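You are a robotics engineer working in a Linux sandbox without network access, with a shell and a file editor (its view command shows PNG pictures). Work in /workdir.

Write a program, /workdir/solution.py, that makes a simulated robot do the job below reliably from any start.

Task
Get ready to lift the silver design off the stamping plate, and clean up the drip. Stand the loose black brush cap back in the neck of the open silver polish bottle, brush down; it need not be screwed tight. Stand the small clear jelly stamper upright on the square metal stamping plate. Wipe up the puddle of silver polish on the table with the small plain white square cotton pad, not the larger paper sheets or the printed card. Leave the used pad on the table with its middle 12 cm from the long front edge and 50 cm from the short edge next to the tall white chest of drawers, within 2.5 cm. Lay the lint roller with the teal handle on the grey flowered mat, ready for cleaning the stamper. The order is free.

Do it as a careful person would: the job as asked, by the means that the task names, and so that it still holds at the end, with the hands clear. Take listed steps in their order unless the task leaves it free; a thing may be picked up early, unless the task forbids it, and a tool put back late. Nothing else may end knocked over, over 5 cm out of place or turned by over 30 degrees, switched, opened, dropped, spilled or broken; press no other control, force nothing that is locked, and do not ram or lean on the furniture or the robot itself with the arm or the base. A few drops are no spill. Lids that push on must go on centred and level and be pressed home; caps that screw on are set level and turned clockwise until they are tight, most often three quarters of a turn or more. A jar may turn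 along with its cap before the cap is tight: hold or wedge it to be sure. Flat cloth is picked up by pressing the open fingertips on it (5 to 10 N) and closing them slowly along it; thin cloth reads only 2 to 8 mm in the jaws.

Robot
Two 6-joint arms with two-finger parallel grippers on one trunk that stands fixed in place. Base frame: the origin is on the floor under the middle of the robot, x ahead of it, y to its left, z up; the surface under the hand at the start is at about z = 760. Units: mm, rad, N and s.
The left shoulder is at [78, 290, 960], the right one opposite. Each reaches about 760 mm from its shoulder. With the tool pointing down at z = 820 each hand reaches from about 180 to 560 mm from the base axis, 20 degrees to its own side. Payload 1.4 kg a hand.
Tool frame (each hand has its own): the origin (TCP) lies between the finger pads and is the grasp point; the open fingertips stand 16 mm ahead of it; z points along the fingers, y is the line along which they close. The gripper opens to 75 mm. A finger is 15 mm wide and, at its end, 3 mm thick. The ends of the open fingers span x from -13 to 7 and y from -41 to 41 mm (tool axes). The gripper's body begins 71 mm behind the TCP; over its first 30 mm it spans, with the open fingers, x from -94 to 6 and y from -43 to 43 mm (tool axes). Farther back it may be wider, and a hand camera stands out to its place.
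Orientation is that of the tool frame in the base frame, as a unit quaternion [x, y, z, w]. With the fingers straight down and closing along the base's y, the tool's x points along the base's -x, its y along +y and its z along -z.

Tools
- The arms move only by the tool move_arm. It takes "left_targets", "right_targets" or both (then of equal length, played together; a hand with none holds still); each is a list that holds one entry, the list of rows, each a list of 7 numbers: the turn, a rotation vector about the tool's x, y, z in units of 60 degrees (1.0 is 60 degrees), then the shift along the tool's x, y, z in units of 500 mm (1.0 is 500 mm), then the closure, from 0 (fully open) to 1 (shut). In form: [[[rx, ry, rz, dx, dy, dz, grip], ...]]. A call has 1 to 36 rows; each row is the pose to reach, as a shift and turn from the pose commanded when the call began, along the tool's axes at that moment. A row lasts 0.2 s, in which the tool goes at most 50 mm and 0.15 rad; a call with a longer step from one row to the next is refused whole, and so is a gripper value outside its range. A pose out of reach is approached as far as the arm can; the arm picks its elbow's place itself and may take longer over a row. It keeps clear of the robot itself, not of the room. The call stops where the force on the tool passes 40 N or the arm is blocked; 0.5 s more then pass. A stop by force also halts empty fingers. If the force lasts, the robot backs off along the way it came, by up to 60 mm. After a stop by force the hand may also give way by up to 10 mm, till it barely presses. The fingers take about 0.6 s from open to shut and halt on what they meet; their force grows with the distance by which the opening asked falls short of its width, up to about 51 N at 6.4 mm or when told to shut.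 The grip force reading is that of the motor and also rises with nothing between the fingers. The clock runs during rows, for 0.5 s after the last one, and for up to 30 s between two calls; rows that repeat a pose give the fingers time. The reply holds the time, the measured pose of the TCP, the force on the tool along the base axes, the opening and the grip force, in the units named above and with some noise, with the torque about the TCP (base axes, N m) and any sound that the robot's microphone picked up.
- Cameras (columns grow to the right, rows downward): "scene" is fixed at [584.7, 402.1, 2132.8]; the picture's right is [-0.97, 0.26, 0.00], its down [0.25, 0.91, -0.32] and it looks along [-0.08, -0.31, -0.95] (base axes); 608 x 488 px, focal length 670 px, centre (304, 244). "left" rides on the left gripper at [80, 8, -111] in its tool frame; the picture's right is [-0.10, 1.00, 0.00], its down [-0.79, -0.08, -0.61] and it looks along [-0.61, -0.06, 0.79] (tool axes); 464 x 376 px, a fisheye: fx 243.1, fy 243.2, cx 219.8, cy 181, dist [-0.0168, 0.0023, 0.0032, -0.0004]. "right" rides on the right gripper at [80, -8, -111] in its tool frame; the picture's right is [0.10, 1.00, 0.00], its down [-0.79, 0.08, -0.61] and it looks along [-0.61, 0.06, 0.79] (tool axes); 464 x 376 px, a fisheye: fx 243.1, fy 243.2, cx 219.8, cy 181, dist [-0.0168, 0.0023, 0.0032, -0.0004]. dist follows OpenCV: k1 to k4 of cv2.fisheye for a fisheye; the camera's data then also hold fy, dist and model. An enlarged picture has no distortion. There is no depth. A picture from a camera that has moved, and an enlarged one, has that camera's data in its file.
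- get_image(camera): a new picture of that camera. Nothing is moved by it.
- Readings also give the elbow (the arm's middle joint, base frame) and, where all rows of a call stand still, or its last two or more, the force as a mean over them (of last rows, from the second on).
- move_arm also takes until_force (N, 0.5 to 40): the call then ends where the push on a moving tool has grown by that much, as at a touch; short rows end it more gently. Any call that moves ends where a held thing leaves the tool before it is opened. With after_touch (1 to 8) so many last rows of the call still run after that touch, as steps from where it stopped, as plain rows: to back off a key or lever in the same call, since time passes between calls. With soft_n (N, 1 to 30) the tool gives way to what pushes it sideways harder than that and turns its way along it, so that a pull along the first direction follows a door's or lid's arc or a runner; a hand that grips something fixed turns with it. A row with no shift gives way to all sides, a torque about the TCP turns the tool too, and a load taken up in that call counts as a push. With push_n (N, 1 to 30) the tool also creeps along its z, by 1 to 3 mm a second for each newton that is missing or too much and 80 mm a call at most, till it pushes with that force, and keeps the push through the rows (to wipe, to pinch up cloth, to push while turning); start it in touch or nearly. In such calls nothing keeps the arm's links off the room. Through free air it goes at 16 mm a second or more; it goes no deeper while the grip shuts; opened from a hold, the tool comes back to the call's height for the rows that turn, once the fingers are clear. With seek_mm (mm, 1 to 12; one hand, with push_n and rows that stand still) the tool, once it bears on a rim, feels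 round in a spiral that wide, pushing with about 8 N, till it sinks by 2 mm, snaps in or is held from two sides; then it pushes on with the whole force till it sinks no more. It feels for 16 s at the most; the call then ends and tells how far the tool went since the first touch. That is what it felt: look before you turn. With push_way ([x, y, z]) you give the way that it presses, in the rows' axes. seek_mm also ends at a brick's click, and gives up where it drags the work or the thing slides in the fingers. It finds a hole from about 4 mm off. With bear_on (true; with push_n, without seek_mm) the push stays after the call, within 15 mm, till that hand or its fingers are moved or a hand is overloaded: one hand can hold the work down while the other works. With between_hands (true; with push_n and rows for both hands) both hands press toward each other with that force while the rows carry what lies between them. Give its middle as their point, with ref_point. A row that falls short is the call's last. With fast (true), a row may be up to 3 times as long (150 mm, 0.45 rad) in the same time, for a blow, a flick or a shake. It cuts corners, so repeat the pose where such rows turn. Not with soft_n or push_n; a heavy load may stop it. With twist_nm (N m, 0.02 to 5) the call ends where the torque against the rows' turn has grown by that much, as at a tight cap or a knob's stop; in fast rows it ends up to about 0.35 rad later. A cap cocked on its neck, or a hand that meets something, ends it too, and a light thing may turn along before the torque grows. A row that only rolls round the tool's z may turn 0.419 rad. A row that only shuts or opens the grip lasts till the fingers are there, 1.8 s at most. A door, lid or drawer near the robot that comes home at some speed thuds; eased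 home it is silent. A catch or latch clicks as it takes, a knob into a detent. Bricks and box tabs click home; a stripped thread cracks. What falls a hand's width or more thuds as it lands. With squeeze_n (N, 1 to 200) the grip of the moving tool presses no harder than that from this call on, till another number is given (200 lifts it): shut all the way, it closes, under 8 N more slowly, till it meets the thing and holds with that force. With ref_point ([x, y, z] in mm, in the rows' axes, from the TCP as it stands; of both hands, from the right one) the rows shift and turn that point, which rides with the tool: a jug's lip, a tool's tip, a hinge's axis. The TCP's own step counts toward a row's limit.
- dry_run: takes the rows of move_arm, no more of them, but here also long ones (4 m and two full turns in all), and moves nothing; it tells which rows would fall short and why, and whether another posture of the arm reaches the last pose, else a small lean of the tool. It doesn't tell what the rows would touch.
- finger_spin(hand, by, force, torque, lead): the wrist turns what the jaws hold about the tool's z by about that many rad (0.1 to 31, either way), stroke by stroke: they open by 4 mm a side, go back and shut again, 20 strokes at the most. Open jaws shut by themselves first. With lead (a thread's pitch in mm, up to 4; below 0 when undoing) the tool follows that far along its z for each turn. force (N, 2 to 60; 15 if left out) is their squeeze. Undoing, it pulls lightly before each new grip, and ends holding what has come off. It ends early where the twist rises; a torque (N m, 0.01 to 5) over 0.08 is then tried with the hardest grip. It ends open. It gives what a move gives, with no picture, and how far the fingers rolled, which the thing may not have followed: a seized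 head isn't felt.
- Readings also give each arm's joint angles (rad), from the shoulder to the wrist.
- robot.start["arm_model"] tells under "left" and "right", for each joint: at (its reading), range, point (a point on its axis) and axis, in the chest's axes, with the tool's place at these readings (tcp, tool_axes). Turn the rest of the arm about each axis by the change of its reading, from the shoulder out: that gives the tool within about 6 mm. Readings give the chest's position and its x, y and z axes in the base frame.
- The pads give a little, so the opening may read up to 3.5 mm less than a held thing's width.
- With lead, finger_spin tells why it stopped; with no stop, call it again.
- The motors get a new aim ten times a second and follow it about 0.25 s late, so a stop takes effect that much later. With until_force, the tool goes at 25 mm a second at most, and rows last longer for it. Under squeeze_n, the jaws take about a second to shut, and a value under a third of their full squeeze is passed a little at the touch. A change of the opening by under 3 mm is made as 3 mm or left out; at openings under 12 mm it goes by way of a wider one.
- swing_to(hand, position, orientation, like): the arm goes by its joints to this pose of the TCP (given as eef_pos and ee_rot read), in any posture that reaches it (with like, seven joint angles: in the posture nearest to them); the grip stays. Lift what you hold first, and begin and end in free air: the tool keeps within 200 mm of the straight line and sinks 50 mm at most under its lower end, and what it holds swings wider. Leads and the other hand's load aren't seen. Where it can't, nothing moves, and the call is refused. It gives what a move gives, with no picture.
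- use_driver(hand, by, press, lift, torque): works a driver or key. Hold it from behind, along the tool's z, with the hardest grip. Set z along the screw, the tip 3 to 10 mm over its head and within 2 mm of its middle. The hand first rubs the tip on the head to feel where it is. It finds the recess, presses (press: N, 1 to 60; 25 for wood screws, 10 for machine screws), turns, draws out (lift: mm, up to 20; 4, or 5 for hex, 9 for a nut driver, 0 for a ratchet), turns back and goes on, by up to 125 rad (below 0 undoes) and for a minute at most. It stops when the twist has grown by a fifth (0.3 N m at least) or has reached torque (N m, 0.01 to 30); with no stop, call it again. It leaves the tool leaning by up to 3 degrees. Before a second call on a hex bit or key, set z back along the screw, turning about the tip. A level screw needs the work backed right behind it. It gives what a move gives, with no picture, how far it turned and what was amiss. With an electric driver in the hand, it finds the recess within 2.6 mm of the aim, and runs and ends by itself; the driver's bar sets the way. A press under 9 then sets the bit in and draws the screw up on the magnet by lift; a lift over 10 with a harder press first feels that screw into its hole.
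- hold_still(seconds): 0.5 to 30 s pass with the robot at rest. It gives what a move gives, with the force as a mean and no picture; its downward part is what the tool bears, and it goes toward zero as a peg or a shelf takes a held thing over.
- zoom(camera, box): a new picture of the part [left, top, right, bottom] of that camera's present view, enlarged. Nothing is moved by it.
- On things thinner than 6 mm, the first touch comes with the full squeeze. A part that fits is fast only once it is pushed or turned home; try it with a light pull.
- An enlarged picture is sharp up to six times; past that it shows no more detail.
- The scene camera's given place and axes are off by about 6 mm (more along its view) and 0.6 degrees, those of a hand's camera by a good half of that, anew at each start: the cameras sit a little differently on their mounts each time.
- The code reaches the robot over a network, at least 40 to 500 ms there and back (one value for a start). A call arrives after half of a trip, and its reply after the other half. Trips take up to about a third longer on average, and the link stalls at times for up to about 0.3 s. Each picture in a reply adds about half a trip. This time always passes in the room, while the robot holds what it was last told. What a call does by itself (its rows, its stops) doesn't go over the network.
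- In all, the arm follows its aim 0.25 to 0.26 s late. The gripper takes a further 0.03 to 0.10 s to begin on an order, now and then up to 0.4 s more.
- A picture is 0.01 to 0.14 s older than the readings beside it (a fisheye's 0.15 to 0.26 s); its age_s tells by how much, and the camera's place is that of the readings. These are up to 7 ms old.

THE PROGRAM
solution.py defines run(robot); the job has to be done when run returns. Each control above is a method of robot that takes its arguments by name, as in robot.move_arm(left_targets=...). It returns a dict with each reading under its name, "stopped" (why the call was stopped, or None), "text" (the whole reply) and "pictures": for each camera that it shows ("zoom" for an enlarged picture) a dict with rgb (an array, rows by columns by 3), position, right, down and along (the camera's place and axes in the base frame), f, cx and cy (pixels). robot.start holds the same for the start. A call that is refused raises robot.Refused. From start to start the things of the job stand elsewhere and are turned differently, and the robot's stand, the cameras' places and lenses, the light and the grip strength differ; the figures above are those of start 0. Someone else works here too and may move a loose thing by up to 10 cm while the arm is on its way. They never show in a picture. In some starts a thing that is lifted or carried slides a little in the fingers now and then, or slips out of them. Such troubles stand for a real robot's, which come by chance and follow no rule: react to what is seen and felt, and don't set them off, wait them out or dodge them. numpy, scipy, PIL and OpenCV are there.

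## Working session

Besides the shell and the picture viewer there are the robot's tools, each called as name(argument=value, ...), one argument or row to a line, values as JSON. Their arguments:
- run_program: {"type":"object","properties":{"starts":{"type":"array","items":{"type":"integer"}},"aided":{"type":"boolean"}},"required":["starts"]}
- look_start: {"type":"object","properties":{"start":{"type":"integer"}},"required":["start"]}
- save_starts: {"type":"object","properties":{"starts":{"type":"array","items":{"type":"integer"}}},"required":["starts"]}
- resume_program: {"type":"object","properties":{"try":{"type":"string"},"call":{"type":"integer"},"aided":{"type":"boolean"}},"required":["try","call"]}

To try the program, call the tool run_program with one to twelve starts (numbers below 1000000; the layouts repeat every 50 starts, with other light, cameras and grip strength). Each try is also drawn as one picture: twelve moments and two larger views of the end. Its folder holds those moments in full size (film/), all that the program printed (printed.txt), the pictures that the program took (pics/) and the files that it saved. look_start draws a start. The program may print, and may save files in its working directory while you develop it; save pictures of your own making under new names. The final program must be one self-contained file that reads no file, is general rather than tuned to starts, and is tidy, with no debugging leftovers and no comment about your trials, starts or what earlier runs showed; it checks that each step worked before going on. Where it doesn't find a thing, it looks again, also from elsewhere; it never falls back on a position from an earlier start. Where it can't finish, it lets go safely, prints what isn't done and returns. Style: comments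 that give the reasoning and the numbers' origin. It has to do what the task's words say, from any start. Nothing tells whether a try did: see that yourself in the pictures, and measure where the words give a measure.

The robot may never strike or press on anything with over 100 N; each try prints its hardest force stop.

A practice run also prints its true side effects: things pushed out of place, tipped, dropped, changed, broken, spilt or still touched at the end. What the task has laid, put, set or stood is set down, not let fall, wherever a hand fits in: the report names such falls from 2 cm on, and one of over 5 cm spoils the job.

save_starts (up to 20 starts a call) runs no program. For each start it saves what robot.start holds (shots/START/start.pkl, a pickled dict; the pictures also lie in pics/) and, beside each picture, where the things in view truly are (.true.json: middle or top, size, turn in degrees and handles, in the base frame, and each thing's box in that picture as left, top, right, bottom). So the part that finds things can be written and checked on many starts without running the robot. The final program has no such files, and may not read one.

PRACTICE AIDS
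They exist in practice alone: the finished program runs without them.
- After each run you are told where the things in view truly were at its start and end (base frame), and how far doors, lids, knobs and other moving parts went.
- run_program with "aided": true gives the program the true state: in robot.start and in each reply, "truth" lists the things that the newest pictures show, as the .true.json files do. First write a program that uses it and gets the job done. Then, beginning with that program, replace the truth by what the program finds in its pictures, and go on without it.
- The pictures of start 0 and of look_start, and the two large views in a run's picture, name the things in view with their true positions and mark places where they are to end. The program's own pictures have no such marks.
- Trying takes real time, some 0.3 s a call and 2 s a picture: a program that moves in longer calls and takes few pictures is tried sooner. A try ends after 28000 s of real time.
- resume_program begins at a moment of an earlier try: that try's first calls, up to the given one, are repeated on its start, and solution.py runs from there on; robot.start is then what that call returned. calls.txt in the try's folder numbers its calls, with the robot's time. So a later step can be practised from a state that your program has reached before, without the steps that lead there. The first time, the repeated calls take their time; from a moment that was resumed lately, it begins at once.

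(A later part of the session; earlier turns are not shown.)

```bash
cd /workdir && cat > exp2.py <<'EOF'
from exp1 import *
def run(robot):
    robot=dev.Rec(robot)
    arms,sc,mat,T,m,W=setup(robot)
    a=arms['right'];calib(a,mat)
    pad=W(m+[-248,-150,0]);pud=W(m+[-245,0,0]);A=m[0]<570
    R=leaning(.14,0.);op=34
    def st(tag,r=None):
        print(tag,r and r[:60],a.pose()[0],a.width(),a.reply['right_contact_force'],a.reply['time']);p,A=a.pose();dev.keep('w'+tag,a.enlarged(np.array([at_height(p,760)]),100))
    a.swing([a.solve(at_height(pad,900),R)[0],a.solve(at_height(pad,800),R)[0]],opening=op);p0=a.pose()[0];print('loc',a.locate() is not None,a.pose()[0]-p0)
    a.shift(at_height(pad,786),R);a.shift(at_height(pad,783),R);a.play([a.aim]*8,push_n=3)
    def drag(to,step=10,f=3):
        p,A=a.aim;d=(pud+[*to,0]-a.pose()[0])*[1,1,0];n=int(np.linalg.norm(d)//step)+1
        return a.play([(p+d*i/n,A) for i in range(1,n+1)],push_n=f)
    def lift():
        p,A=a.aim;a.play([(p+[0,0,z],A) for z in (15,30,45,60)]);a.swing([a.inverse(*a.aim)[0]])
    def measure(tag):
        here=a.pose()[0];lift();a.swing([a.solve(at_height(here,900),R)[0],a.park]);robot.hold_still(seconds=30)
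        for v in sc.cover(corners(pud,(60,80)),.45): dev.keep('m'+tag,v)
        p=W(dev.things(robot.last)['cotton pad']['centre']);print(tag,p-pud)
        a.swing([a.solve(at_height(p,900),R)[0],a.solve(at_height(p,800),R)[0]]);a.shift(at_height(p,786),R);a.shift(at_height(p,782),R);a.play([a.aim]*8,push_n=3)
    drag([0,-50])
    if A:
        drag([0,-20],1);drag([0,-60]);measure('1')
        drag([0,-25]);drag([0,-5],.4);drag([0,-50]);measure('2')
        drag([0,-10]);drag([0,15],.4);drag([0,-40]);measure('3')
        a.play([a.aim]*25,push_n=20);st('hard');a.play([a.aim]*25,push_n=3);drag([0,-80]);measure('hard')
        drag([0,5]);drag([0,30],.4);drag([0,-40]);measure('4')
    else:
        drag([0,0],1);drag([0,-50]);measure('1')
        for k in range(2):
            drag([0,-10])
            for i in range(10):
                drag([8,4*i-5+20*k],8);drag([-8,4*i-3+20*k],8)
            st('rub');drag([0,-40]);measure('rub%d'%k)
    lift();a.swing([a.park])
EOF
cat > t9.py <<'EOF'
from tools import *
import dev,sys;M=dev.load()
ims=[]
for run in sys.argv[1:]:
    V=dev.views(run,M);c=V[0].extra['centre']
    for tag in ['front']+list(dict.fromkeys(v.tag for v in V if v.tag[0]=='m' and v.tag!='mat')):
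        pts=M.grid(M.at_height(c,760)+[-245,0,0],(55,100),.7)
        im=M.mosaic([v for v in V if v.tag==tag],pts);im=np.clip((im-np.median(im))*2+128,0,255).astype(np.uint8)
        cv2.putText(im,run[4:]+tag,(3,14),0,.45,(255,255,0));ims.append(im)
save('v/a.png',tile(ims,5))
EOF
```

```text
(no output)
```

run_program(
  starts=[8,27],
  aided=true,
)

```text
start 8: the program ran to its end; ended at 409 s after 109 calls; force stops 0; side effects: none; picture: runs/019_start8/film.png
truly, at the start (base frame, mm): polish brush cap middle [541.0, -15.0, 770.0], turned 32.0 degrees; silver stamping polish middle [482.0, 77.0, 785.0], turned -80.0 degrees; jelly stamper middle [651.0, 59.0, 784.0], turned 85.0 degrees; penguin stamping plate middle [539.0, 12.0, 762.0], turned 126.0 degrees; cotton pad middle [300.0, -150.0, 761.0], its own corners [[269.0, -127.0, 761.0], [277.0, -181.0, 761.0], [331.0, -173.0, 761.0], [323.0, -119.0, 761.0]], 100% lying open; table front strip top [255.0, 0.0, 760.0], turned -90.0 degrees; lint roller middle [268.0, 289.0, 783.0], turned 38.0 degrees; flowered work mat middle [548.0, 0.0, 761.0], turned -90.0 degrees; practice nail on the grey stand middle [433.0, 115.0, 778.0], turned -78.0 degrees; practice nail on the white stand middle [440.0, 170.0, 778.0], turned -95.0 degrees; polish brush cap middle [455.0, -255.0, 798.0], turned -115.0 degrees; sticky roll middle [308.0, 321.0, 783.0], turned to -0.0 degrees (shut 0.0, open 360.0); blue stamping polish middle [455.0, -255.0, 783.0], turned -115.0 degrees; practice nail on the pink stand middle [450.0, 255.0, 777.0], turned -86.0 degrees; practice nail on the black stand middle [500.0, 175.0, 778.0], turned -104.0 degrees; polish brush cap middle [465.0, -315.0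, 798.0], turned -101.0 degrees
truly, at the end (base frame, mm): polish brush cap middle [541.0, -15.0, 770.0], turned 32.0 degrees; silver stamping polish middle [482.0, 77.0, 785.0], turned -80.0 degrees; jelly stamper middle [651.0, 59.0, 784.0], turned 85.0 degrees; penguin stamping plate middle [539.0, 12.0, 762.0], turned 126.0 degrees; cotton pad middle [308.0, 0.0, 761.0], its own corners [[281.0, 27.0, 761.0], [280.0, -27.0, 761.0], [335.0, -28.0, 761.0], [335.0, 27.0, 761.0]], 100% lying open; table front strip top [255.0, 0.0, 760.0], turned -90.0 degrees; lint roller middle [268.0, 289.0, 783.0], turned 38.0 degrees; flowered work mat middle [548.0, 0.0, 761.0], turned -90.0 degrees; sticky roll middle [308.0, 321.0, 783.0], turned to -0.0 degrees (shut 0.0, open 360.0); polish brush cap middle [470.0, -380.0, 798.0], turned -59.0 degrees; polish brush cap middle [465.0, -315.0, 798.0], turned -101.0 degrees; gel polish bottle middle [470.0, -380.0, 783.0], turned -59.0 degrees; clean-up brush middle [465.0, 423.0, 764.0], turned 3.0 degrees; white stamping polish middle [465.0, -315.0, 783.0], turned -101.0 degrees; polish brush cap middle [455.0, -255.0, 798.0], turned -115.0 degrees; dotting tool middle [462.0, 381.0, 764.0], turned -4.0 degrees
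truly, parts that move: sticky roll turns from 0 (shut) to 360 (open) degrees: -0 at the start, -0 to -0 on the way, -0 at the end; jelly stamper head slides from 0 (shut) to 4 (open) mm: -0 at the start, -0 to -0 on the way, -0 at the end
loc False [0. 0. 0.]
1 [ -1.9 -34.    0. ]
2 [  4.1 -18.    0. ]
3 [-1. -3.  0.]
hard None [295.9  -7.5 777.9] 34.4 [-3.6, -5.2, 22.9] 265.2
hard [  6.2 -56.    0. ]
4 [5. 0. 0.]

start 27: the program ran to its end; ended at 295 s after 113 calls; force stops 0; side effects: none; picture: runs/019_start27/film.png
truly, at the start (base frame, mm): polish brush cap middle [591.0, -15.0, 770.0], turned 32.0 degrees; silver stamping polish middle [503.0, -7.0, 785.0], turned 52.0 degrees; jelly stamper middle [707.0, 96.0, 784.0], turned -23.0 degrees; penguin stamping plate middle [589.0, 12.0, 762.0], turned 126.0 degrees; cotton pad middle [350.0, -150.0, 761.0], its own corners [[319.0, -127.0, 761.0], [327.0, -181.0, 761.0], [381.0, -173.0, 761.0], [373.0, -119.0, 761.0]], 100% lying open; table front strip top [305.0, 0.0, 760.0], turned -90.0 degrees; lint roller middle [403.0, 368.0, 783.0], turned 113.0 degrees; flowered work mat middle [598.0, 0.0, 761.0], turned -90.0 degrees; practice nail on the grey stand middle [483.0, 115.0, 778.0], turned -78.0 degrees; practice nail on the white stand middle [490.0, 170.0, 778.0], turned -95.0 degrees; polish brush cap middle [505.0, -255.0, 798.0], turned -115.0 degrees; blue stamping polish middle [505.0, -255.0, 783.0], turned -115.0 degrees; practice nail on the pink stand middle [500.0, 255.0, 777.0], turned -86.0 degrees; polish brush cap middle [515.0, -315.0, 798.0], turned -101.0 degrees; practice nail on the black stand middle [550.0, 175.0, 778.0], turned -104.0 degrees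; polish brush cap middle [575.0, -260.0, 798.0], turned -87.0 degrees
truly, at the end (base frame, mm): polish brush cap middle [591.0, -15.0, 770.0], turned 32.0 degrees; silver stamping polish middle [503.0, -7.0, 785.0], turned 52.0 degrees; jelly stamper middle [707.0, 96.0, 784.0], turned -23.0 degrees; penguin stamping plate middle [589.0, 12.0, 762.0], turned 126.0 degrees; cotton pad middle [355.0, 5.0, 761.0], its own corners [[326.0, 31.0, 761.0], [329.0, -24.0, 761.0], [383.0, -22.0, 761.0], [380.0, 33.0, 761.0]], 100% lying open; table front strip top [305.0, 0.0, 760.0], turned -90.0 degrees; lint roller middle [403.0, 368.0, 783.0], turned 113.0 degrees; flowered work mat middle [598.0, 0.0, 761.0], turned -90.0 degrees; sticky roll middle [383.0, 416.0, 783.0], turned to -0.0 degrees (shut 0.0, open 360.0); polish brush cap middle [520.0, -380.0, 798.0], turned -59.0 degrees
truly, parts that move: sticky roll turns from 0 (shut) to 360 (open) degrees: -0 at the start, -0 to -0 on the way, -0 at the end; jelly stamper head slides from 0 (shut) to 4 (open) mm: -0 at the start, -0 to -0 on the way, -0 at the end
loc True [ 5.2 -0.2  0.6]
1 [  7. -23.   0.]
rub None [356.   36.  779.5] 33.7 [5.5, 0.6, 7.0] 150.1
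rub0 [0. 1. 0.]
rub None [356.3  55.5 779.4] 33.7 [8.1, 4.9, 6.0] 228.1
rub1 [2. 5. 0.]
```

```bash
cd /workdir && python t9.py 019_start8 019_start27
```

```text
(no output)
```

View /workdir/v/a.png

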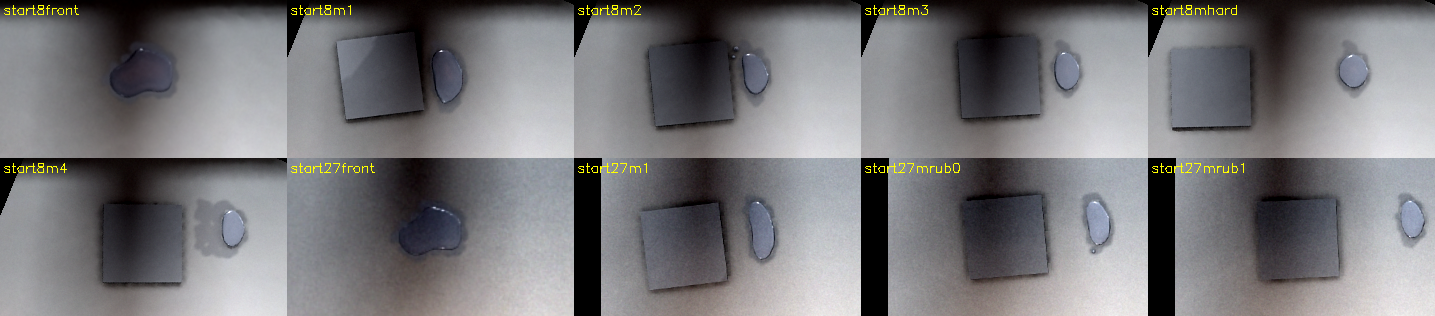

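```bash
cd /workdir && cat > t10.py <<'EOF'
from tools import *
import dev,sys;M=dev.load()
ims=[]
for run,tag,dy in (('018_start1','wend',-110),('015_start1','end',-130)):
    V=dev.views(run,M);c=V[0].extra['centre']
    pts=M.grid(M.at_height(c,760)+[-255,dy,0],(75,200),.6)
    im=M.mosaic([v for v in V if v.tag==tag],pts);im=np.clip((im-np.median(im[im>0]))*2+128,0,255).astype(np.uint8)
    ims.append(im)
V=dev.views('018_start1',M)
ims2=[cv2.resize(np.clip((v.rgb[110:350,110:350]-130.)*3+128,0,255).astype(np.uint8),(333,333)) for v in V if v.tag in('wover','wdip','w60','waway')]
save('v/a.png',tile([tile(ims,2),tile(ims2,4)],1))
EOF
python t10.py
```

```text
(no output)
```

View /workdir/v/a.png

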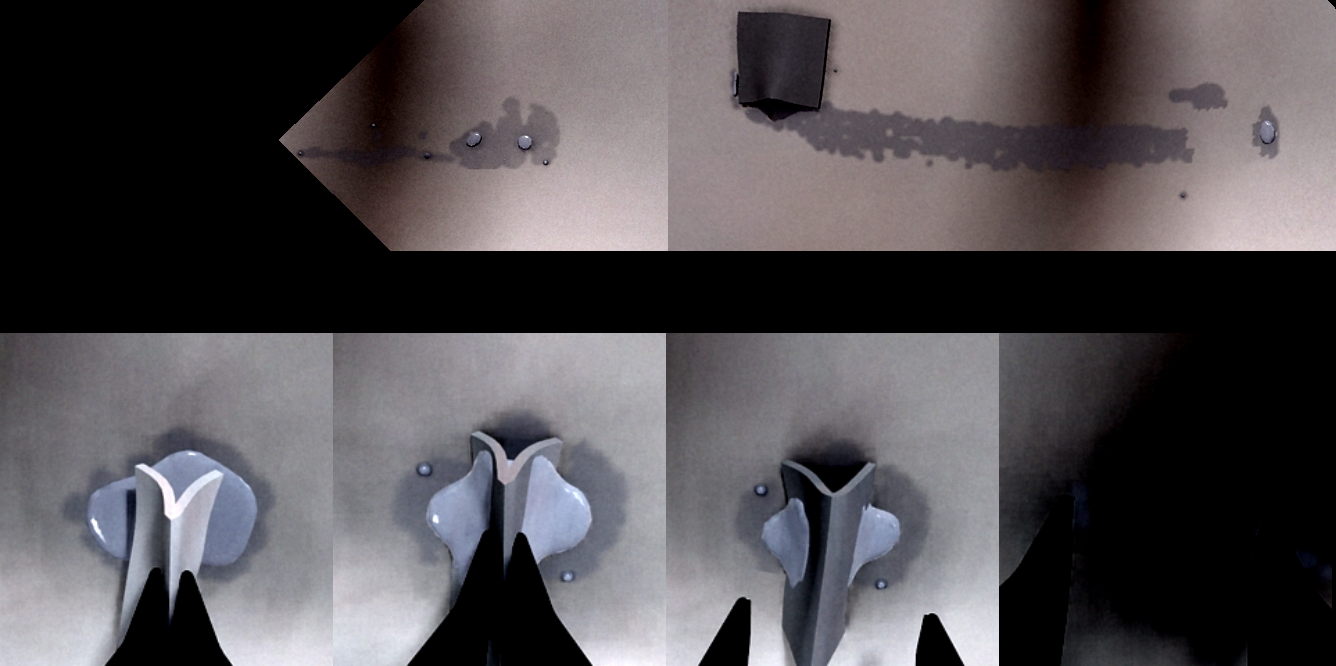

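```bash
cd /workdir && python - <<'EOF'
s=open('exp2.py').read()
i=s.index("    drag([0,-50])\n")
s=s[:i]+'''    if A:
        for to in ([0,-90],[70,-70],[70,70],[3,70]): drag(to)
        y=50
        for k in range(5):
            drag([3,y+8]);y-=40;drag([3,y],.25);st('push');drag([3,y+40]);measure(str(k))
        robot.hold_still(seconds=30);robot.hold_still(seconds=30);robot.hold_still(seconds=30);measure('late')
    else:
        drag([0,-50]);drag([0,0],.3);drag([0,-50]);measure('1')
        for to in ([0,-40],[-65,-30],[-65,38],[-45,38]): drag(to)
        drag([-5,38],.3);st('push');drag([-50,38]);measure('2')
        for to in ([-35,100],[35,100],[35,85]): drag(to)
        drag([35,40],.3);st('push');drag([35,90]);measure('3')
        for to in ([90,70],[90,5],[80,5]): drag(to)
        drag([35,5],.3);st('push');drag([85,5]);measure('4')
    lift();a.swing([a.park])
'''
s=s.replace("corners(pud,(60,80)),.45","corners(pud+[0,-60*A,0],(60,80+60*A)),.45")
open('exp2.py','w').write(s)
s=open('t9.py').read()
s=s.replace("[-245,0,0],(55,100),.7","[-245,-60 if run.endswith('t8') else 0,0],(55,140),.6").replace("tile(ims,5)","tile(ims,3)")
open('t9.py','w').write(s)
EOF
```

```text
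(no output)
```

run_program(
  starts=[8,27],
  aided=true,
)

```text
start 8: the program ran to its end; ended at 683 s after 154 calls; force stops 0; side effects: none; picture: runs/020_start8/film.png
truly, at the start (base frame, mm): polish brush cap middle [541.0, -15.0, 770.0], turned 32.0 degrees; silver stamping polish middle [482.0, 77.0, 785.0], turned -80.0 degrees; jelly stamper middle [651.0, 59.0, 784.0], turned 85.0 degrees; penguin stamping plate middle [539.0, 12.0, 762.0], turned 126.0 degrees; cotton pad middle [300.0, -150.0, 761.0], its own corners [[269.0, -127.0, 761.0], [277.0, -181.0, 761.0], [331.0, -173.0, 761.0], [323.0, -119.0, 761.0]], 100% lying open; table front strip top [255.0, 0.0, 760.0], turned -90.0 degrees; lint roller middle [268.0, 289.0, 783.0], turned 38.0 degrees; flowered work mat middle [548.0, 0.0, 761.0], turned -90.0 degrees; practice nail on the grey stand middle [433.0, 115.0, 778.0], turned -78.0 degrees; practice nail on the white stand middle [440.0, 170.0, 778.0], turned -95.0 degrees; polish brush cap middle [455.0, -255.0, 798.0], turned -115.0 degrees; sticky roll middle [308.0, 321.0, 783.0], turned to -0.0 degrees (shut 0.0, open 360.0); blue stamping polish middle [455.0, -255.0, 783.0], turned -115.0 degrees; practice nail on the pink stand middle [450.0, 255.0, 777.0], turned -86.0 degrees; practice nail on the black stand middle [500.0, 175.0, 778.0], turned -104.0 degrees; polish brush cap middle [465.0, -315.0, 798.0], turned -101.0 degrees
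truly, at the end (base frame, mm): polish brush cap middle [541.0, -15.0, 770.0], turned 32.0 degrees; silver stamping polish middle [482.0, 77.0, 785.0], turned -80.0 degrees; jelly stamper middle [651.0, 59.0, 784.0], turned 85.0 degrees; penguin stamping plate middle [539.0, 12.0, 762.0], turned 126.0 degrees; cotton pad middle [302.0, -144.0, 761.0], its own corners [[269.0, -125.0, 761.0], [285.0, -177.0, 761.0], [332.0, -164.0, 761.0], [320.0, -110.0, 761.0]], 100% lying open; table front strip top [255.0, 0.0, 760.0], turned -90.0 degrees; lint roller middle [268.0, 289.0, 783.0], turned 38.0 degrees; flowered work mat middle [548.0, 0.0, 761.0], turned -90.0 degrees; sticky roll middle [308.0, 321.0, 783.0], turned to -0.0 degrees (shut 0.0, open 360.0); polish brush cap middle [470.0, -380.0, 798.0], turned -59.0 degrees; polish brush cap middle [465.0, -315.0, 798.0], turned -101.0 degrees; gel polish bottle middle [470.0, -380.0, 783.0], turned -59.0 degrees; clean-up brush middle [465.0, 423.0, 764.0], turned 3.0 degrees; white stamping polish middle [465.0, -315.0, 783.0], turned -101.0 degrees; polish brush cap middle [455.0, -255.0, 798.0], turned -115.0 degrees; dotting tool middle [462.0, 381.0, 764.0], turned -4.0 degrees
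truly, parts that move: sticky roll turns from 0 (shut) to 360 (open) degrees: -0 at the start, -0 to -0 on the way, -0 at the end; jelly stamper head slides from 0 (shut) to 4 (open) mm: -0 at the start, -0 to -0 on the way, -0 at the end
loc True [5.  0.5 1.7]
push None [303.8   5.6 780.6] 33.0 [0.7, 6.1, 6.3] 113.7
0 [ 7. 13.  0.]
push None [301.7 -34.6 779.6] 33.3 [2.7, 6.4, 6.6] 208.0
1 [  2.1 -29.    0. ]
push None [304.3 -72.1 779.5] 33.3 [0.7, 5.8, 7.3] 298.2
2 [  5.2 -64.    0. ]
push None [ 304.1 -112.5  779.7] 33.3 [0.9, 5.8, 6.7] 390.4
3 [   5.4 -103.     0. ]
push None [ 302.9 -153.2  779.7] 33.3 [1.1, 5.8, 7.0] 484.1
4 [  -0.4 -144.     0. ]
late [  -0.4 -144.     0. ]

start 27: the program crashed; ended at 257 s after 73 calls; force stops 0; side effects: cotton pad is still touched; picture: runs/020_start27/film.png
truly, at the start (base frame, mm): polish brush cap middle [591.0, -15.0, 770.0], turned 32.0 degrees; silver stamping polish middle [503.0, -7.0, 785.0], turned 52.0 degrees; jelly stamper middle [707.0, 96.0, 784.0], turned -23.0 degrees; penguin stamping plate middle [589.0, 12.0, 762.0], turned 126.0 degrees; cotton pad middle [350.0, -150.0, 761.0], its own corners [[319.0, -127.0, 761.0], [327.0, -181.0, 761.0], [381.0, -173.0, 761.0], [373.0, -119.0, 761.0]], 100% lying open; table front strip top [305.0, 0.0, 760.0], turned -90.0 degrees; lint roller middle [403.0, 368.0, 783.0], turned 113.0 degrees; flowered work mat middle [598.0, 0.0, 761.0], turned -90.0 degrees; practice nail on the grey stand middle [483.0, 115.0, 778.0], turned -78.0 degrees; practice nail on the white stand middle [490.0, 170.0, 778.0], turned -95.0 degrees; polish brush cap middle [505.0, -255.0, 798.0], turned -115.0 degrees; blue stamping polish middle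 [505.0, -255.0, 783.0], turned -115.0 degrees; practice nail on the pink stand middle [500.0, 255.0, 777.0], turned -86.0 degrees; polish brush cap middle [515.0, -315.0, 798.0], turned -101.0 degrees; practice nail on the black stand middle [550.0, 175.0, 778.0], turned -104.0 degrees; polish brush cap middle [575.0, -260.0, 798.0], turned -87.0 degrees
truly, at the end (base frame, mm): polish brush cap middle [591.0, -15.0, 770.0], turned 32.0 degrees; silver stamping polish middle [503.0, -7.0, 785.0], turned 52.0 degrees; jelly stamper middle [707.0, 96.0, 784.0], turned -23.0 degrees; penguin stamping plate middle [589.0, 12.0, 762.0], turned 126.0 degrees; cotton pad middle [111.0, -494.0, 776.0], its own corners [[103.0, -493.0, 739.0], [76.0, -506.0, 780.0], [116.0, -498.0, 814.0], [148.0, -487.0, 770.0]], 26% lying open; table front strip top [305.0, 0.0, 760.0], turned -90.0 degrees; lint roller middle [403.0, 368.0, 783.0], turned 113.0 degrees; flowered work mat middle [598.0, 0.0, 761.0], turned -90.0 degrees; sticky roll middle [383.0, 416.0, 783.0], turned to -0.0 degrees (shut 0.0, open 360.0); polish brush cap middle [520.0, -380.0, 798.0], turned -59.0 degrees; gel polish bottle middle [520.0, -380.0, 783.0], turned -59.0 degrees; polish brush cap middle [515.0, -315.0, 798.0], turned -101.0 degrees; white stamping polish middle [515.0, -315.0, 783.0], turned -101.0 degrees; polish brush cap middle [505.0, -255.0, 798.0], turned -115.0 degrees; blue stamping polish middle [505.0, -255.0, 783.0], turned -115.0 degrees
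truly, parts that move: sticky roll turns from 0 (shut) to 360 (open) degrees: -0 at the start, -0 to -0 on the way, -0 at the end; jelly stamper head slides from 0 (shut) to 4 (open) mm: -0 at the start, -0 to -0 on the way, -0 at the end
loc True [ 6.4 -0.5  0. ]
1 [  6. -19.   0.]
push None [349.2  40.3 778.8] 34.0 [-6.3, -2.3, 6.6] 205.4
2 [-241.8 -479.6  209. ]
Traceback (most recent call last):
  File "/workdir/exp2.py", line 32, in run
    for to in ([-35,100],[35,100],[35,85]): drag(to)
                                            ~~~~^^^^
  File "/workdir/exp2.py", line 14, in drag
    return a.play([(p+d*i/n,A) for i in range(1,n+1)],push_n=f)
           ~~~~~~^^^^^^^^^^^^^^^^^^^^^^^^^^^^^^^^^^^^^^^^^^^^^^
  File "/tmp/built_3201.py", line 570, in play
    self.reply = self.robot.move_arm(**{self.side + "_targets": [np.array(rows).tolist()]}, **options)
                 ~~~~~~~~~~~~~~~~~~~^^^^^^^^^^^^^^^^^^^^^^^^^^^^^^^^^^^^^^^^^^^^^^^^^^^^^^^^^^^^^^^^^^
  File "/workdir/dev.py", line 16, in call
    r=getattr(s.r,name)(**kw);s.n+=1;s.last=r;pickle.dump((name,kw,strip(r)),s.f);s.f.flush();return r
Refused: row 1 steps farther than a row can; nothing moved
```

```bash
cd /workdir && python t9.py 020_start8 020_start27
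```

```text
(no output)
```

View /workdir/v/a.png

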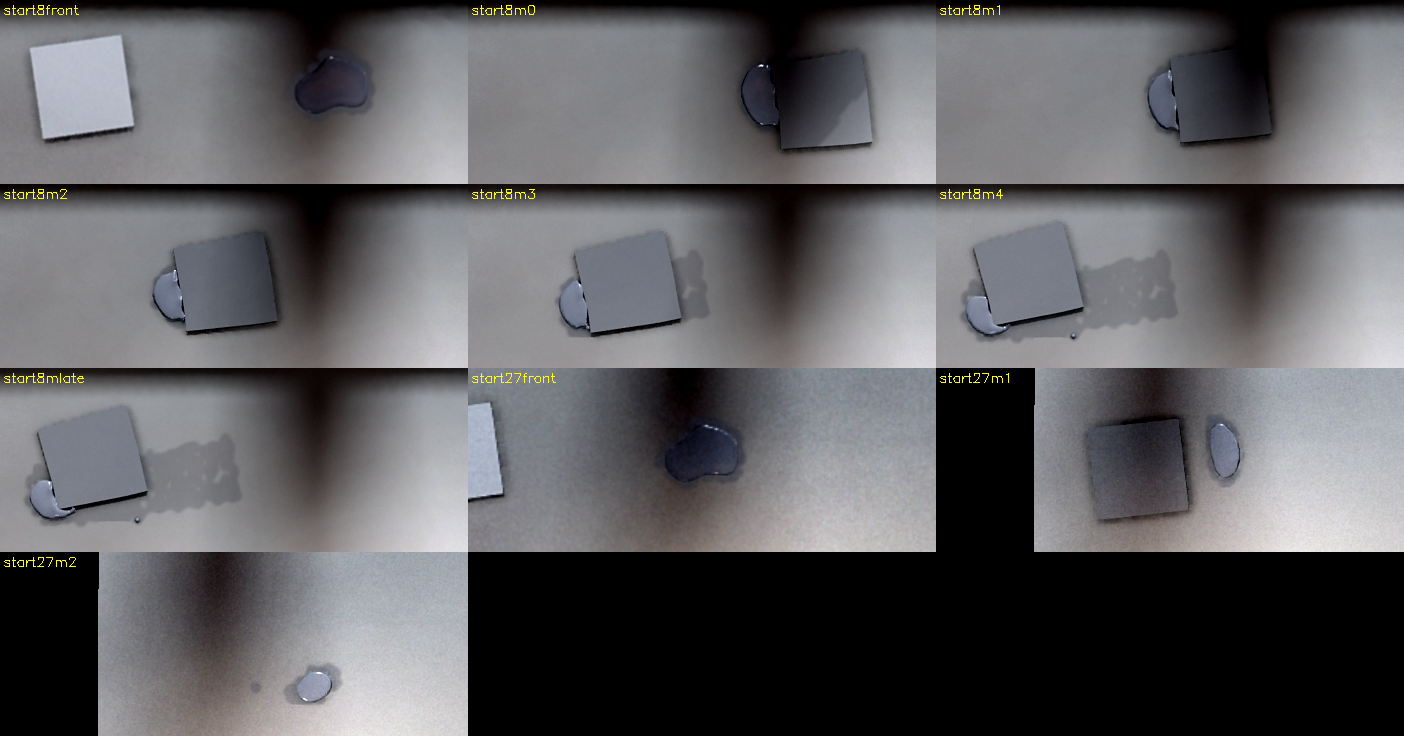

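```bash
cd /workdir && cat > t10.py <<'EOF'
from tools import *
import dev,sys,glob;M=dev.load()
V=dev.views('020_start27',M)
ims=[cv2.resize(bright(v.rgb,.8),(400,400)) for v in V if v.tag=='wpush']
fs=sorted(glob.glob('runs/020_start27/film/*'));print([f.split('/')[-1] for f in fs])
for f in fs[-3:-1]:
    im=np.array(Image.open(f).convert('RGB'));ims.append(cv2.resize(im,(400*im.shape[1]//im.shape[0],400)))
save('v/a.png',tile(ims,3))
for n,(name,kw,r) in enumerate(dev.calls('020_start27')):
    if n>50 and name=='move_arm': print(n,len(kw['right_targets'][0]),r['time'],r['right_eef_pos'],r['right_contact_force'],r['right_width'],kw.get('push_n'))
EOF
python t10.py
```

```text
['00_0s.png', '01_14s.png', '02_24s.png', '03_38s.png', '04_50s.png', '05_75s.png', '06_91s.png', '07_113s.png', '08_152s.png', '09_171s.png', '10_218s.png', '11_257s.png']
51 3 156.9 [358.7, -16.8, 779.3] [4.1, 6.3, 6.0] 33.7 3
52 8 159.2 [306.2, -27.0, 779.9] [6.0, 2.3, 8.6] 33.7 3
53 8 161.5 [265.9, 19.7, 779.4] [-1.5, -8.6, 7.3] 33.7 3
54 5 163.2 [290.1, 46.8, 779.6] [-5.9, -6.7, 5.6] 33.7 3
55 36 171.1 [295.9, 49.1, 779.3] [-3.9, -3.2, 6.7] 33.7 3
56 36 179.0 [310.2, 50.7, 778.7] [-8.2, -6.9, 8.0] 33.7 3
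57 36 186.9 [321.5, 49.1, 779.1] [-5.6, -3.1, 5.9] 33.7 3
58 36 194.8 [334.4, 46.1, 778.7] [-6.6, -2.9, 5.8] 34.0 3
59 36 202.7 [344.1, 44.8, 779.0] [-6.4, -3.4, 4.8] 34.0 3
60 10 205.4 [346.5, 44.6, 778.8] [-6.3, -2.3, 6.6] 34.0 3
62 5 207.3 [338.9, 48.2, 779.1] [6.5, 2.7, 7.9] 33.7 3
63 4 208.8 [321.6, 37.6, 808.9] [0.2, -0.8, -0.9] 33.7 None
64 7 210.9 [320.4, 40.4, 812.3] [0.7, 2.4, -1.1] 33.7 None
65 33 218.2 [129.7, -489.8, 1007.8] [0.2, -0.5, -0.3] 33.7 None
68 20 252.6 [115.3, -488.4, 809.8] [-1.0, -0.5, 3.0] 33.7 None
69 5 253.7 [114.2, -486.2, 808.5] [-0.8, -0.2, 2.4] 33.7 None
70 6 255.4 [112.5, -483.2, 815.7] [0.2, 0.0, 1.0] 33.7 None
71 8 256.3 [112.4, -483.1, 815.7] [-0.4, -0.5, 1.8] 33.7 3
72 36 257.2 [113.0, -482.1, 815.1] [-1.1, -0.6, 1.5] 33.7 3
```

View /workdir/v/a.png

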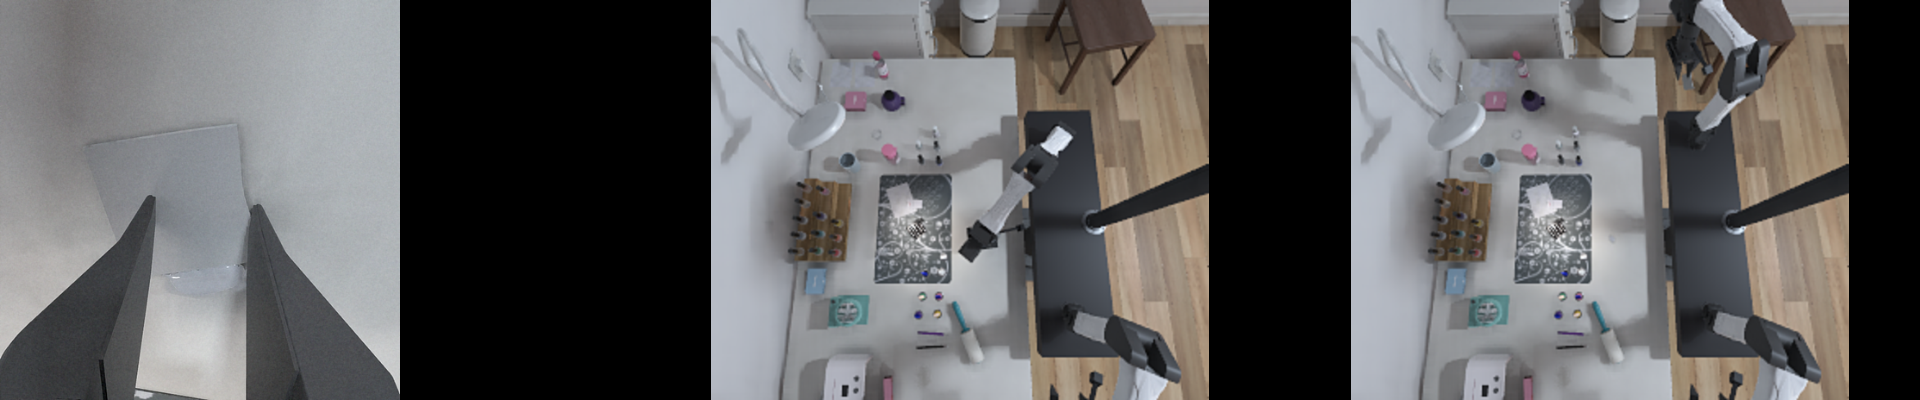

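```bash
cd /workdir && cat > exp2.py <<'EOF'
from exp1 import *
def run(robot):
    robot=dev.Rec(robot)
    arms,sc,mat,T,m,W=setup(robot)
    a=arms['right'];calib(a,mat)
    pad=W(m+[-248,-150,0]);pud=W(m+[-245,0,0]);A=m[0]<570
    R=leaning(.14,0.);op=36
    def st(tag,r=None):
        print(tag,r and r[:60],a.pose()[0],a.width(),a.reply['right_contact_force'],a.reply['time']);p,A=a.pose();dev.keep('w'+tag,a.enlarged(np.array([at_height(p,760)]),100))
    a.swing([a.solve(at_height(pad,900),R)[0],a.solve(at_height(pad,800),R)[0]],opening=op);p0=a.pose()[0];print('loc',a.locate() is not None,a.pose()[0]-p0)
    a.shift(at_height(pad,786),R);a.shift(at_height(pad,783),R);a.play([a.aim]*8,push_n=3)
    def drag(to,step=10,f=3):
        p,A=a.aim;d=(pud+[*to,0]-a.pose()[0])*[1,1,0];n=int(np.linalg.norm(d)//step)+1
        return a.play([(p+d*i/n,A) for i in range(1,n+1)],push_n=f)
    def lift():
        p,A=a.aim;a.play([(p+[0,0,z],A) for z in (15,30,45,60)]);a.swing([a.inverse(*a.aim)[0]])
    def measure(tag):
        a.swing([a.solve(at_height(pad,900),R)[0]]);robot.hold_still(seconds=10);st('held')
        a.swing([a.solve(at_height(pad+[0,-200,0],900),R)[0]])
        for v in sc.cover(corners(pud,(60,80)),.45): dev.keep('m'+tag,v)
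    def land(d,f=4):
        p=pud+[*d,0];a.swing([a.solve(at_height(p,880),R)[0],a.solve(at_height(p,815),R)[0]]);a.shift(at_height(p,795),R);a.shift(at_height(p,783),R);a.play([a.aim]*8,push_n=f)
    def pinch(sq):
        a.play([a.aim]*8,push_n=6)
        for w in (28,20,12,0): a.play([a.aim]*3,w,push_n=6,squeeze_n=sq)
    if A:
        pinch(10);lift();land([0,0],5);st('on')
        for k in range(3):
            for i in range(2):
                for d in ([0,-45],[0,0],[0,45],[0,0],[25,0],[-25,0],[0,0]): drag(d,4,5)
            st('rub');lift();measure(str(k))
            if k<2: land([[0,0],[0,0]][k],5)
    else:
        drag([0,-50]);drag([0,10],.25);drag([0,-30]);drag([0,-70]);pinch(50);st('pinched');lift();robot.hold_still(seconds=20);st('wrung');measure('1')
        for k in range(2):
            land([0,48],8);st('on');robot.hold_still(seconds=20);st('on');lift();measure('dab%d'%k)
    a.swing([a.solve(at_height(pad,900),R)[0],a.solve(at_height(pad,790),R)[0]]);a.jaws(60);lift()
EOF
sed -i 's/-60 if run.endswith(.t8.) else 0/0/; s/(55,140),.6/(65,105),.6/; s/tile(ims,3)/tile(ims,4)/' t9.py
```

```text
(no output)
```

run_program(
  starts=[8,27],
  aided=true,
)

```text
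start 8: the program ran to its end; ended at 241 s after 129 calls; force stops 0; side effects: none; picture: runs/021_start8/film.png
truly, at the start (base frame, mm): polish brush cap middle [541.0, -15.0, 770.0], turned 32.0 degrees; silver stamping polish middle [482.0, 77.0, 785.0], turned -80.0 degrees; jelly stamper middle [651.0, 59.0, 784.0], turned 85.0 degrees; penguin stamping plate middle [539.0, 12.0, 762.0], turned 126.0 degrees; cotton pad middle [300.0, -150.0, 761.0], its own corners [[269.0, -127.0, 761.0], [277.0, -181.0, 761.0], [331.0, -173.0, 761.0], [323.0, -119.0, 761.0]], 100% lying open; table front strip top [255.0, 0.0, 760.0], turned -90.0 degrees; lint roller middle [268.0, 289.0, 783.0], turned 38.0 degrees; flowered work mat middle [548.0, 0.0, 761.0], turned -90.0 degrees; practice nail on the grey stand middle [433.0, 115.0, 778.0], turned -78.0 degrees; practice nail on the white stand middle [440.0, 170.0, 778.0], turned -95.0 degrees; polish brush cap middle [455.0, -255.0, 798.0], turned -115.0 degrees; sticky roll middle [308.0, 321.0, 783.0], turned to -0.0 degrees (shut 0.0, open 360.0); blue stamping polish middle [455.0, -255.0, 783.0], turned -115.0 degrees; practice nail on the pink stand middle [450.0, 255.0, 777.0], turned -86.0 degrees; practice nail on the black stand middle [500.0, 175.0, 778.0], turned -104.0 degrees; polish brush cap middle [465.0, -315.0, 798.0], turned -101.0 degrees
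truly, at the end (base frame, mm): polish brush cap middle [541.0, -15.0, 770.0], turned 32.0 degrees; silver stamping polish middle [482.0, 77.0, 785.0], turned -80.0 degrees; jelly stamper middle [651.0, 59.0, 784.0], turned 85.0 degrees; penguin stamping plate middle [539.0, 12.0, 762.0], turned 126.0 degrees; cotton pad middle [304.0, -147.0, 771.0], its own corners [[276.0, -138.0, 762.0], [281.0, -162.0, 761.0], [333.0, -153.0, 762.0], [329.0, -134.0, 761.0]], 51% lying open; table front strip top [255.0, 0.0, 760.0], turned -90.0 degrees; lint roller middle [268.0, 289.0, 783.0], turned 38.0 degrees; flowered work mat middle [548.0, 0.0, 761.0], turned -90.0 degrees; polish brush cap middle [455.0, -255.0, 798.0], turned -115.0 degrees; blue stamping polish middle [455.0, -255.0, 783.0], turned -115.0 degrees; polish brush cap middle [465.0, -315.0, 798.0], turned -101.0 degrees; white stamping polish middle [465.0, -315.0, 783.0], turned -101.0 degrees; polish brush cap middle [525.0, -260.0, 798.0], turned -87.0 degrees; black stamping polish middle [525.0, -260.0, 783.0], turned -87.0 degrees; scraper card middle [549.0, -89.0, 762.0], turned -93.0 degrees; polish brush cap middle [470.0, -380.0, 798.0], turned -59.0 degrees
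truly, parts that move: sticky roll turns from 0 (shut) to 360 (open) degrees: -0 at the start, -0 to -0 on the way, -0 at the end; jelly stamper head slides from 0 (shut) to 4 (open) mm: -0 at the start, -0 to -0 on the way, -0 at the end
loc True [4.7 0.3 2.6]
on None [298.1  -2.5 779.8] 3.4 [-0.2, -1.7, 7.4] 75.1
rub None [296.6   1.  779.9] 3.4 [3.3, 1.1, 9.3] 101.5
held None [ 294.8 -152.1  900.4] 3.4 [0.5, 0.6, -0.4] 107.8
rub None [298.7   0.6 780.5] 3.4 [5.8, 1.6, 8.6] 156.8
held None [ 297.  -151.8  900.3] 3.4 [2.4, 2.3, -0.6] 163.1
rub None [297.7   0.3 780.3] 3.4 [4.8, 1.9, 8.9] 212.8
held None [ 296.  -152.6  900.4] 3.4 [0.4, 0.1, -0.6] 219.0

start 27: the program ran to its end; ended at 286 s after 91 calls; force stops 0; side effects: none; picture: runs/021_start27/film.png
truly, at the start (base frame, mm): polish brush cap middle [591.0, -15.0, 770.0], turned 32.0 degrees; silver stamping polish middle [503.0, -7.0, 785.0], turned 52.0 degrees; jelly stamper middle [707.0, 96.0, 784.0], turned -23.0 degrees; penguin stamping plate middle [589.0, 12.0, 762.0], turned 126.0 degrees; cotton pad middle [350.0, -150.0, 761.0], its own corners [[319.0, -127.0, 761.0], [327.0, -181.0, 761.0], [381.0, -173.0, 761.0], [373.0, -119.0, 761.0]], 100% lying open; table front strip top [305.0, 0.0, 760.0], turned -90.0 degrees; lint roller middle [403.0, 368.0, 783.0], turned 113.0 degrees; flowered work mat middle [598.0, 0.0, 761.0], turned -90.0 degrees; practice nail on the grey stand middle [483.0, 115.0, 778.0], turned -78.0 degrees; practice nail on the white stand middle [490.0, 170.0, 778.0], turned -95.0 degrees; polish brush cap middle [505.0, -255.0, 798.0], turned -115.0 degrees; blue stamping polish middle [505.0, -255.0, 783.0], turned -115.0 degrees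; practice nail on the pink stand middle [500.0, 255.0, 777.0], turned -86.0 degrees; polish brush cap middle [515.0, -315.0, 798.0], turned -101.0 degrees; practice nail on the black stand middle [550.0, 175.0, 778.0], turned -104.0 degrees; polish brush cap middle [575.0, -260.0, 798.0], turned -87.0 degrees
truly, at the end (base frame, mm): polish brush cap middle [591.0, -15.0, 770.0], turned 32.0 degrees; silver stamping polish middle [503.0, -7.0, 785.0], turned 52.0 degrees; jelly stamper middle [707.0, 96.0, 784.0], turned -23.0 degrees; penguin stamping plate middle [589.0, 12.0, 762.0], turned 126.0 degrees; cotton pad middle [360.0, -59.0, 761.0], its own corners [[332.0, -33.0, 761.0], [334.0, -87.0, 761.0], [389.0, -86.0, 761.0], [387.0, -31.0, 761.0]], 100% lying open; table front strip top [305.0, 0.0, 760.0], turned -90.0 degrees; lint roller middle [403.0, 368.0, 783.0], turned 113.0 degrees; flowered work mat middle [598.0, 0.0, 761.0], turned -90.0 degrees; polish brush cap middle [505.0, -255.0, 798.0], turned -115.0 degrees; blue stamping polish middle [505.0, -255.0, 783.0], turned -115.0 degrees; polish brush cap middle [515.0, -315.0, 798.0], turned -101.0 degrees; white stamping polish middle [515.0, -315.0, 783.0], turned -101.0 degrees; polish brush cap middle [575.0, -260.0, 798.0], turned -87.0 degrees; black stamping polish middle [575.0, -260.0, 783.0], turned -87.0 degrees; scraper card middle [599.0, -89.0, 762.0], turned -93.0 degrees; polish brush cap middle [520.0, -380.0, 798.0], turned -59.0 degrees
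truly, parts that move: sticky roll turns from 0 (shut) to 360 (open) degrees: -0 at the start, -0 to -0 on the way, -0 at the end; jelly stamper head slides from 0 (shut) to 4 (open) mm: -0 at the start, -0 to -0 on the way, -0 at the end
loc True [ 6.  -0.7 -0.5]
pinched None [366.8 -72.2 778.1] 0.0 [-0.3, -0.6, 9.0] 131.3
wrung None [356.9 -82.9 816.1] 0.0 [0.1, 0.2, -0.2] 135.2
held None [ 352.8 -147.8  900.9] 0.0 [-1.2, -0.7, 0.1] 158.6
on None [354.5  50.3 776.6] 0.0 [-1.2, -2.3, 7.5] 182.7
on None [354.5  50.3 776.6] 0.0 [-1.2, -2.3, 7.5] 182.7
held None [ 353.7 -146.5  901.7] 0.0 [-0.2, 0.2, -0.7] 210.5
on None [356.   49.8 776.7] 0.0 [0.1, -0.2, 6.6] 234.7
on None [356.   49.8 776.7] 0.0 [0.1, -0.2, 6.6] 234.7
held None [ 352.1 -146.6  900.7] 0.0 [-0.3, -0.6, -1.3] 262.6
```

```bash
cd /workdir && python show.py 'w.*' 175 8 021_start8 021_start27 && cp v/a.png v/b.png && python t9.py 021_start8 021_start27 && python -c "
import numpy as np
from PIL import Image
a,b=[np.array(Image.open(f'v/{x}.png')) for x in 'ab'];w=min(a.shape[1],b.shape[1]);Image.fromarray(np.vstack([a[:,:w],b[:,:w]])).save('v/a.png')"
```

```text
16
```

View /workdir/v/a.png

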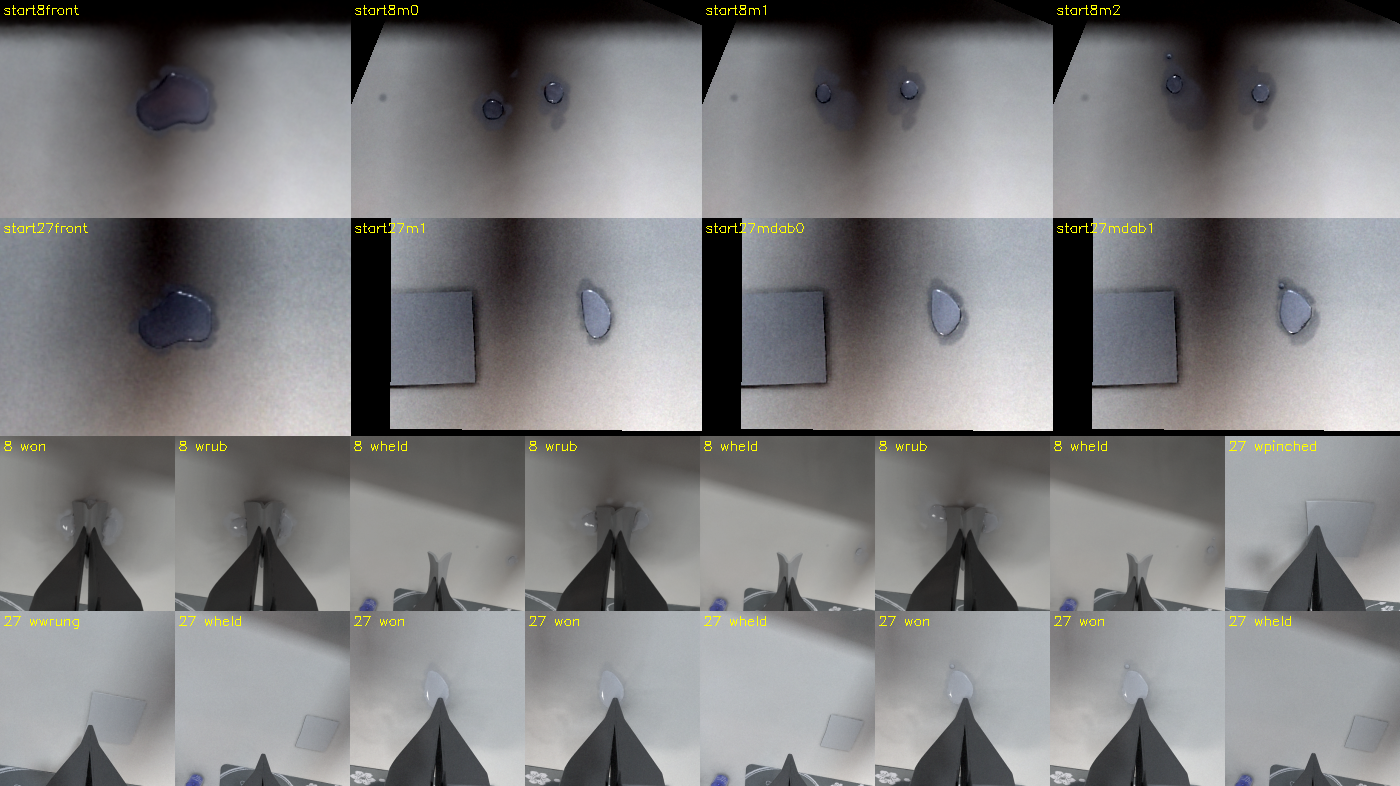

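```bash
cd /workdir && python - <<'EOF'
s=open('exp2.py').read()
i=s.index("    if A:\n")
s=s[:i]+'''    def where():
        a.swing([a.solve(at_height(pad+[0,-200,0],900),R)[0]],opening=op);sc.picture();return (W(dev.things(robot.last)['cotton pad']['centre'])-pud)[:2]
    if A:
        pinch(10);lift();land([0,0],6);st('on')
        for w in (8,16,24,32): a.play([a.aim]*3,w,push_n=6)
        st('spread');a.play([a.aim]*36,push_n=6);a.play([a.aim]*36,push_n=6);st('spread')
        for w in (24,16,8,0): a.play([a.aim]*3,w,push_n=6,squeeze_n=10)
        st('pinch');lift();measure('0')
        for k in range(2):
            for d in ([0,-25],[0,25],[0,0]):
                land(d,6);a.play([a.aim]*25,push_n=6);st('dab');lift()
            measure('dab%d'%k)
    else:
        drag([0,-50]);drag([0,10],.25);drag([0,-30]);drag([0,-70]);lift();d=where()
        for v in sc.cover(corners(pud,(60,80)),.45): dev.keep('mflat',v)
        land(d,5);pinch(10);st('pinched');lift()
        for k in range(3):
            land([0,44],8);st('on');a.play([a.aim]*36,push_n=8)
            if k==2:
                for d in ([0,20],[0,70],[0,44],[20,44],[-20,44],[0,44]): drag(d,4,5)
            st('on');lift();measure('dab%d'%k)
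    a.swing([a.solve(at_height(pad,900),R)[0],a.solve(at_height(pad,790),R)[0]]);a.jaws(60);lift()
'''
open('exp2.py','w').write(s)
EOF
cat > both.sh <<'EOF'
python show.py 'w.*' 175 8 $@ && cp v/a.png v/b.png && python t9.py $@ && python -c "
import numpy as np
from PIL import Image
a,b=[np.array(Image.open(f'v/{x}.png')) for x in 'ab'];w=min(a.shape[1],b.shape[1]);Image.fromarray(np.vstack([a[:,:w],b[:,:w]])).save('v/a.png')"
EOF
sed -i "s/for tag in \['front'\]+list/for tag in list/" t9.py; sed -i "s/robot.hold_still(seconds=10);st('held')/robot.hold_still(seconds=10)/" exp2.py
```

```text
(no output)
```

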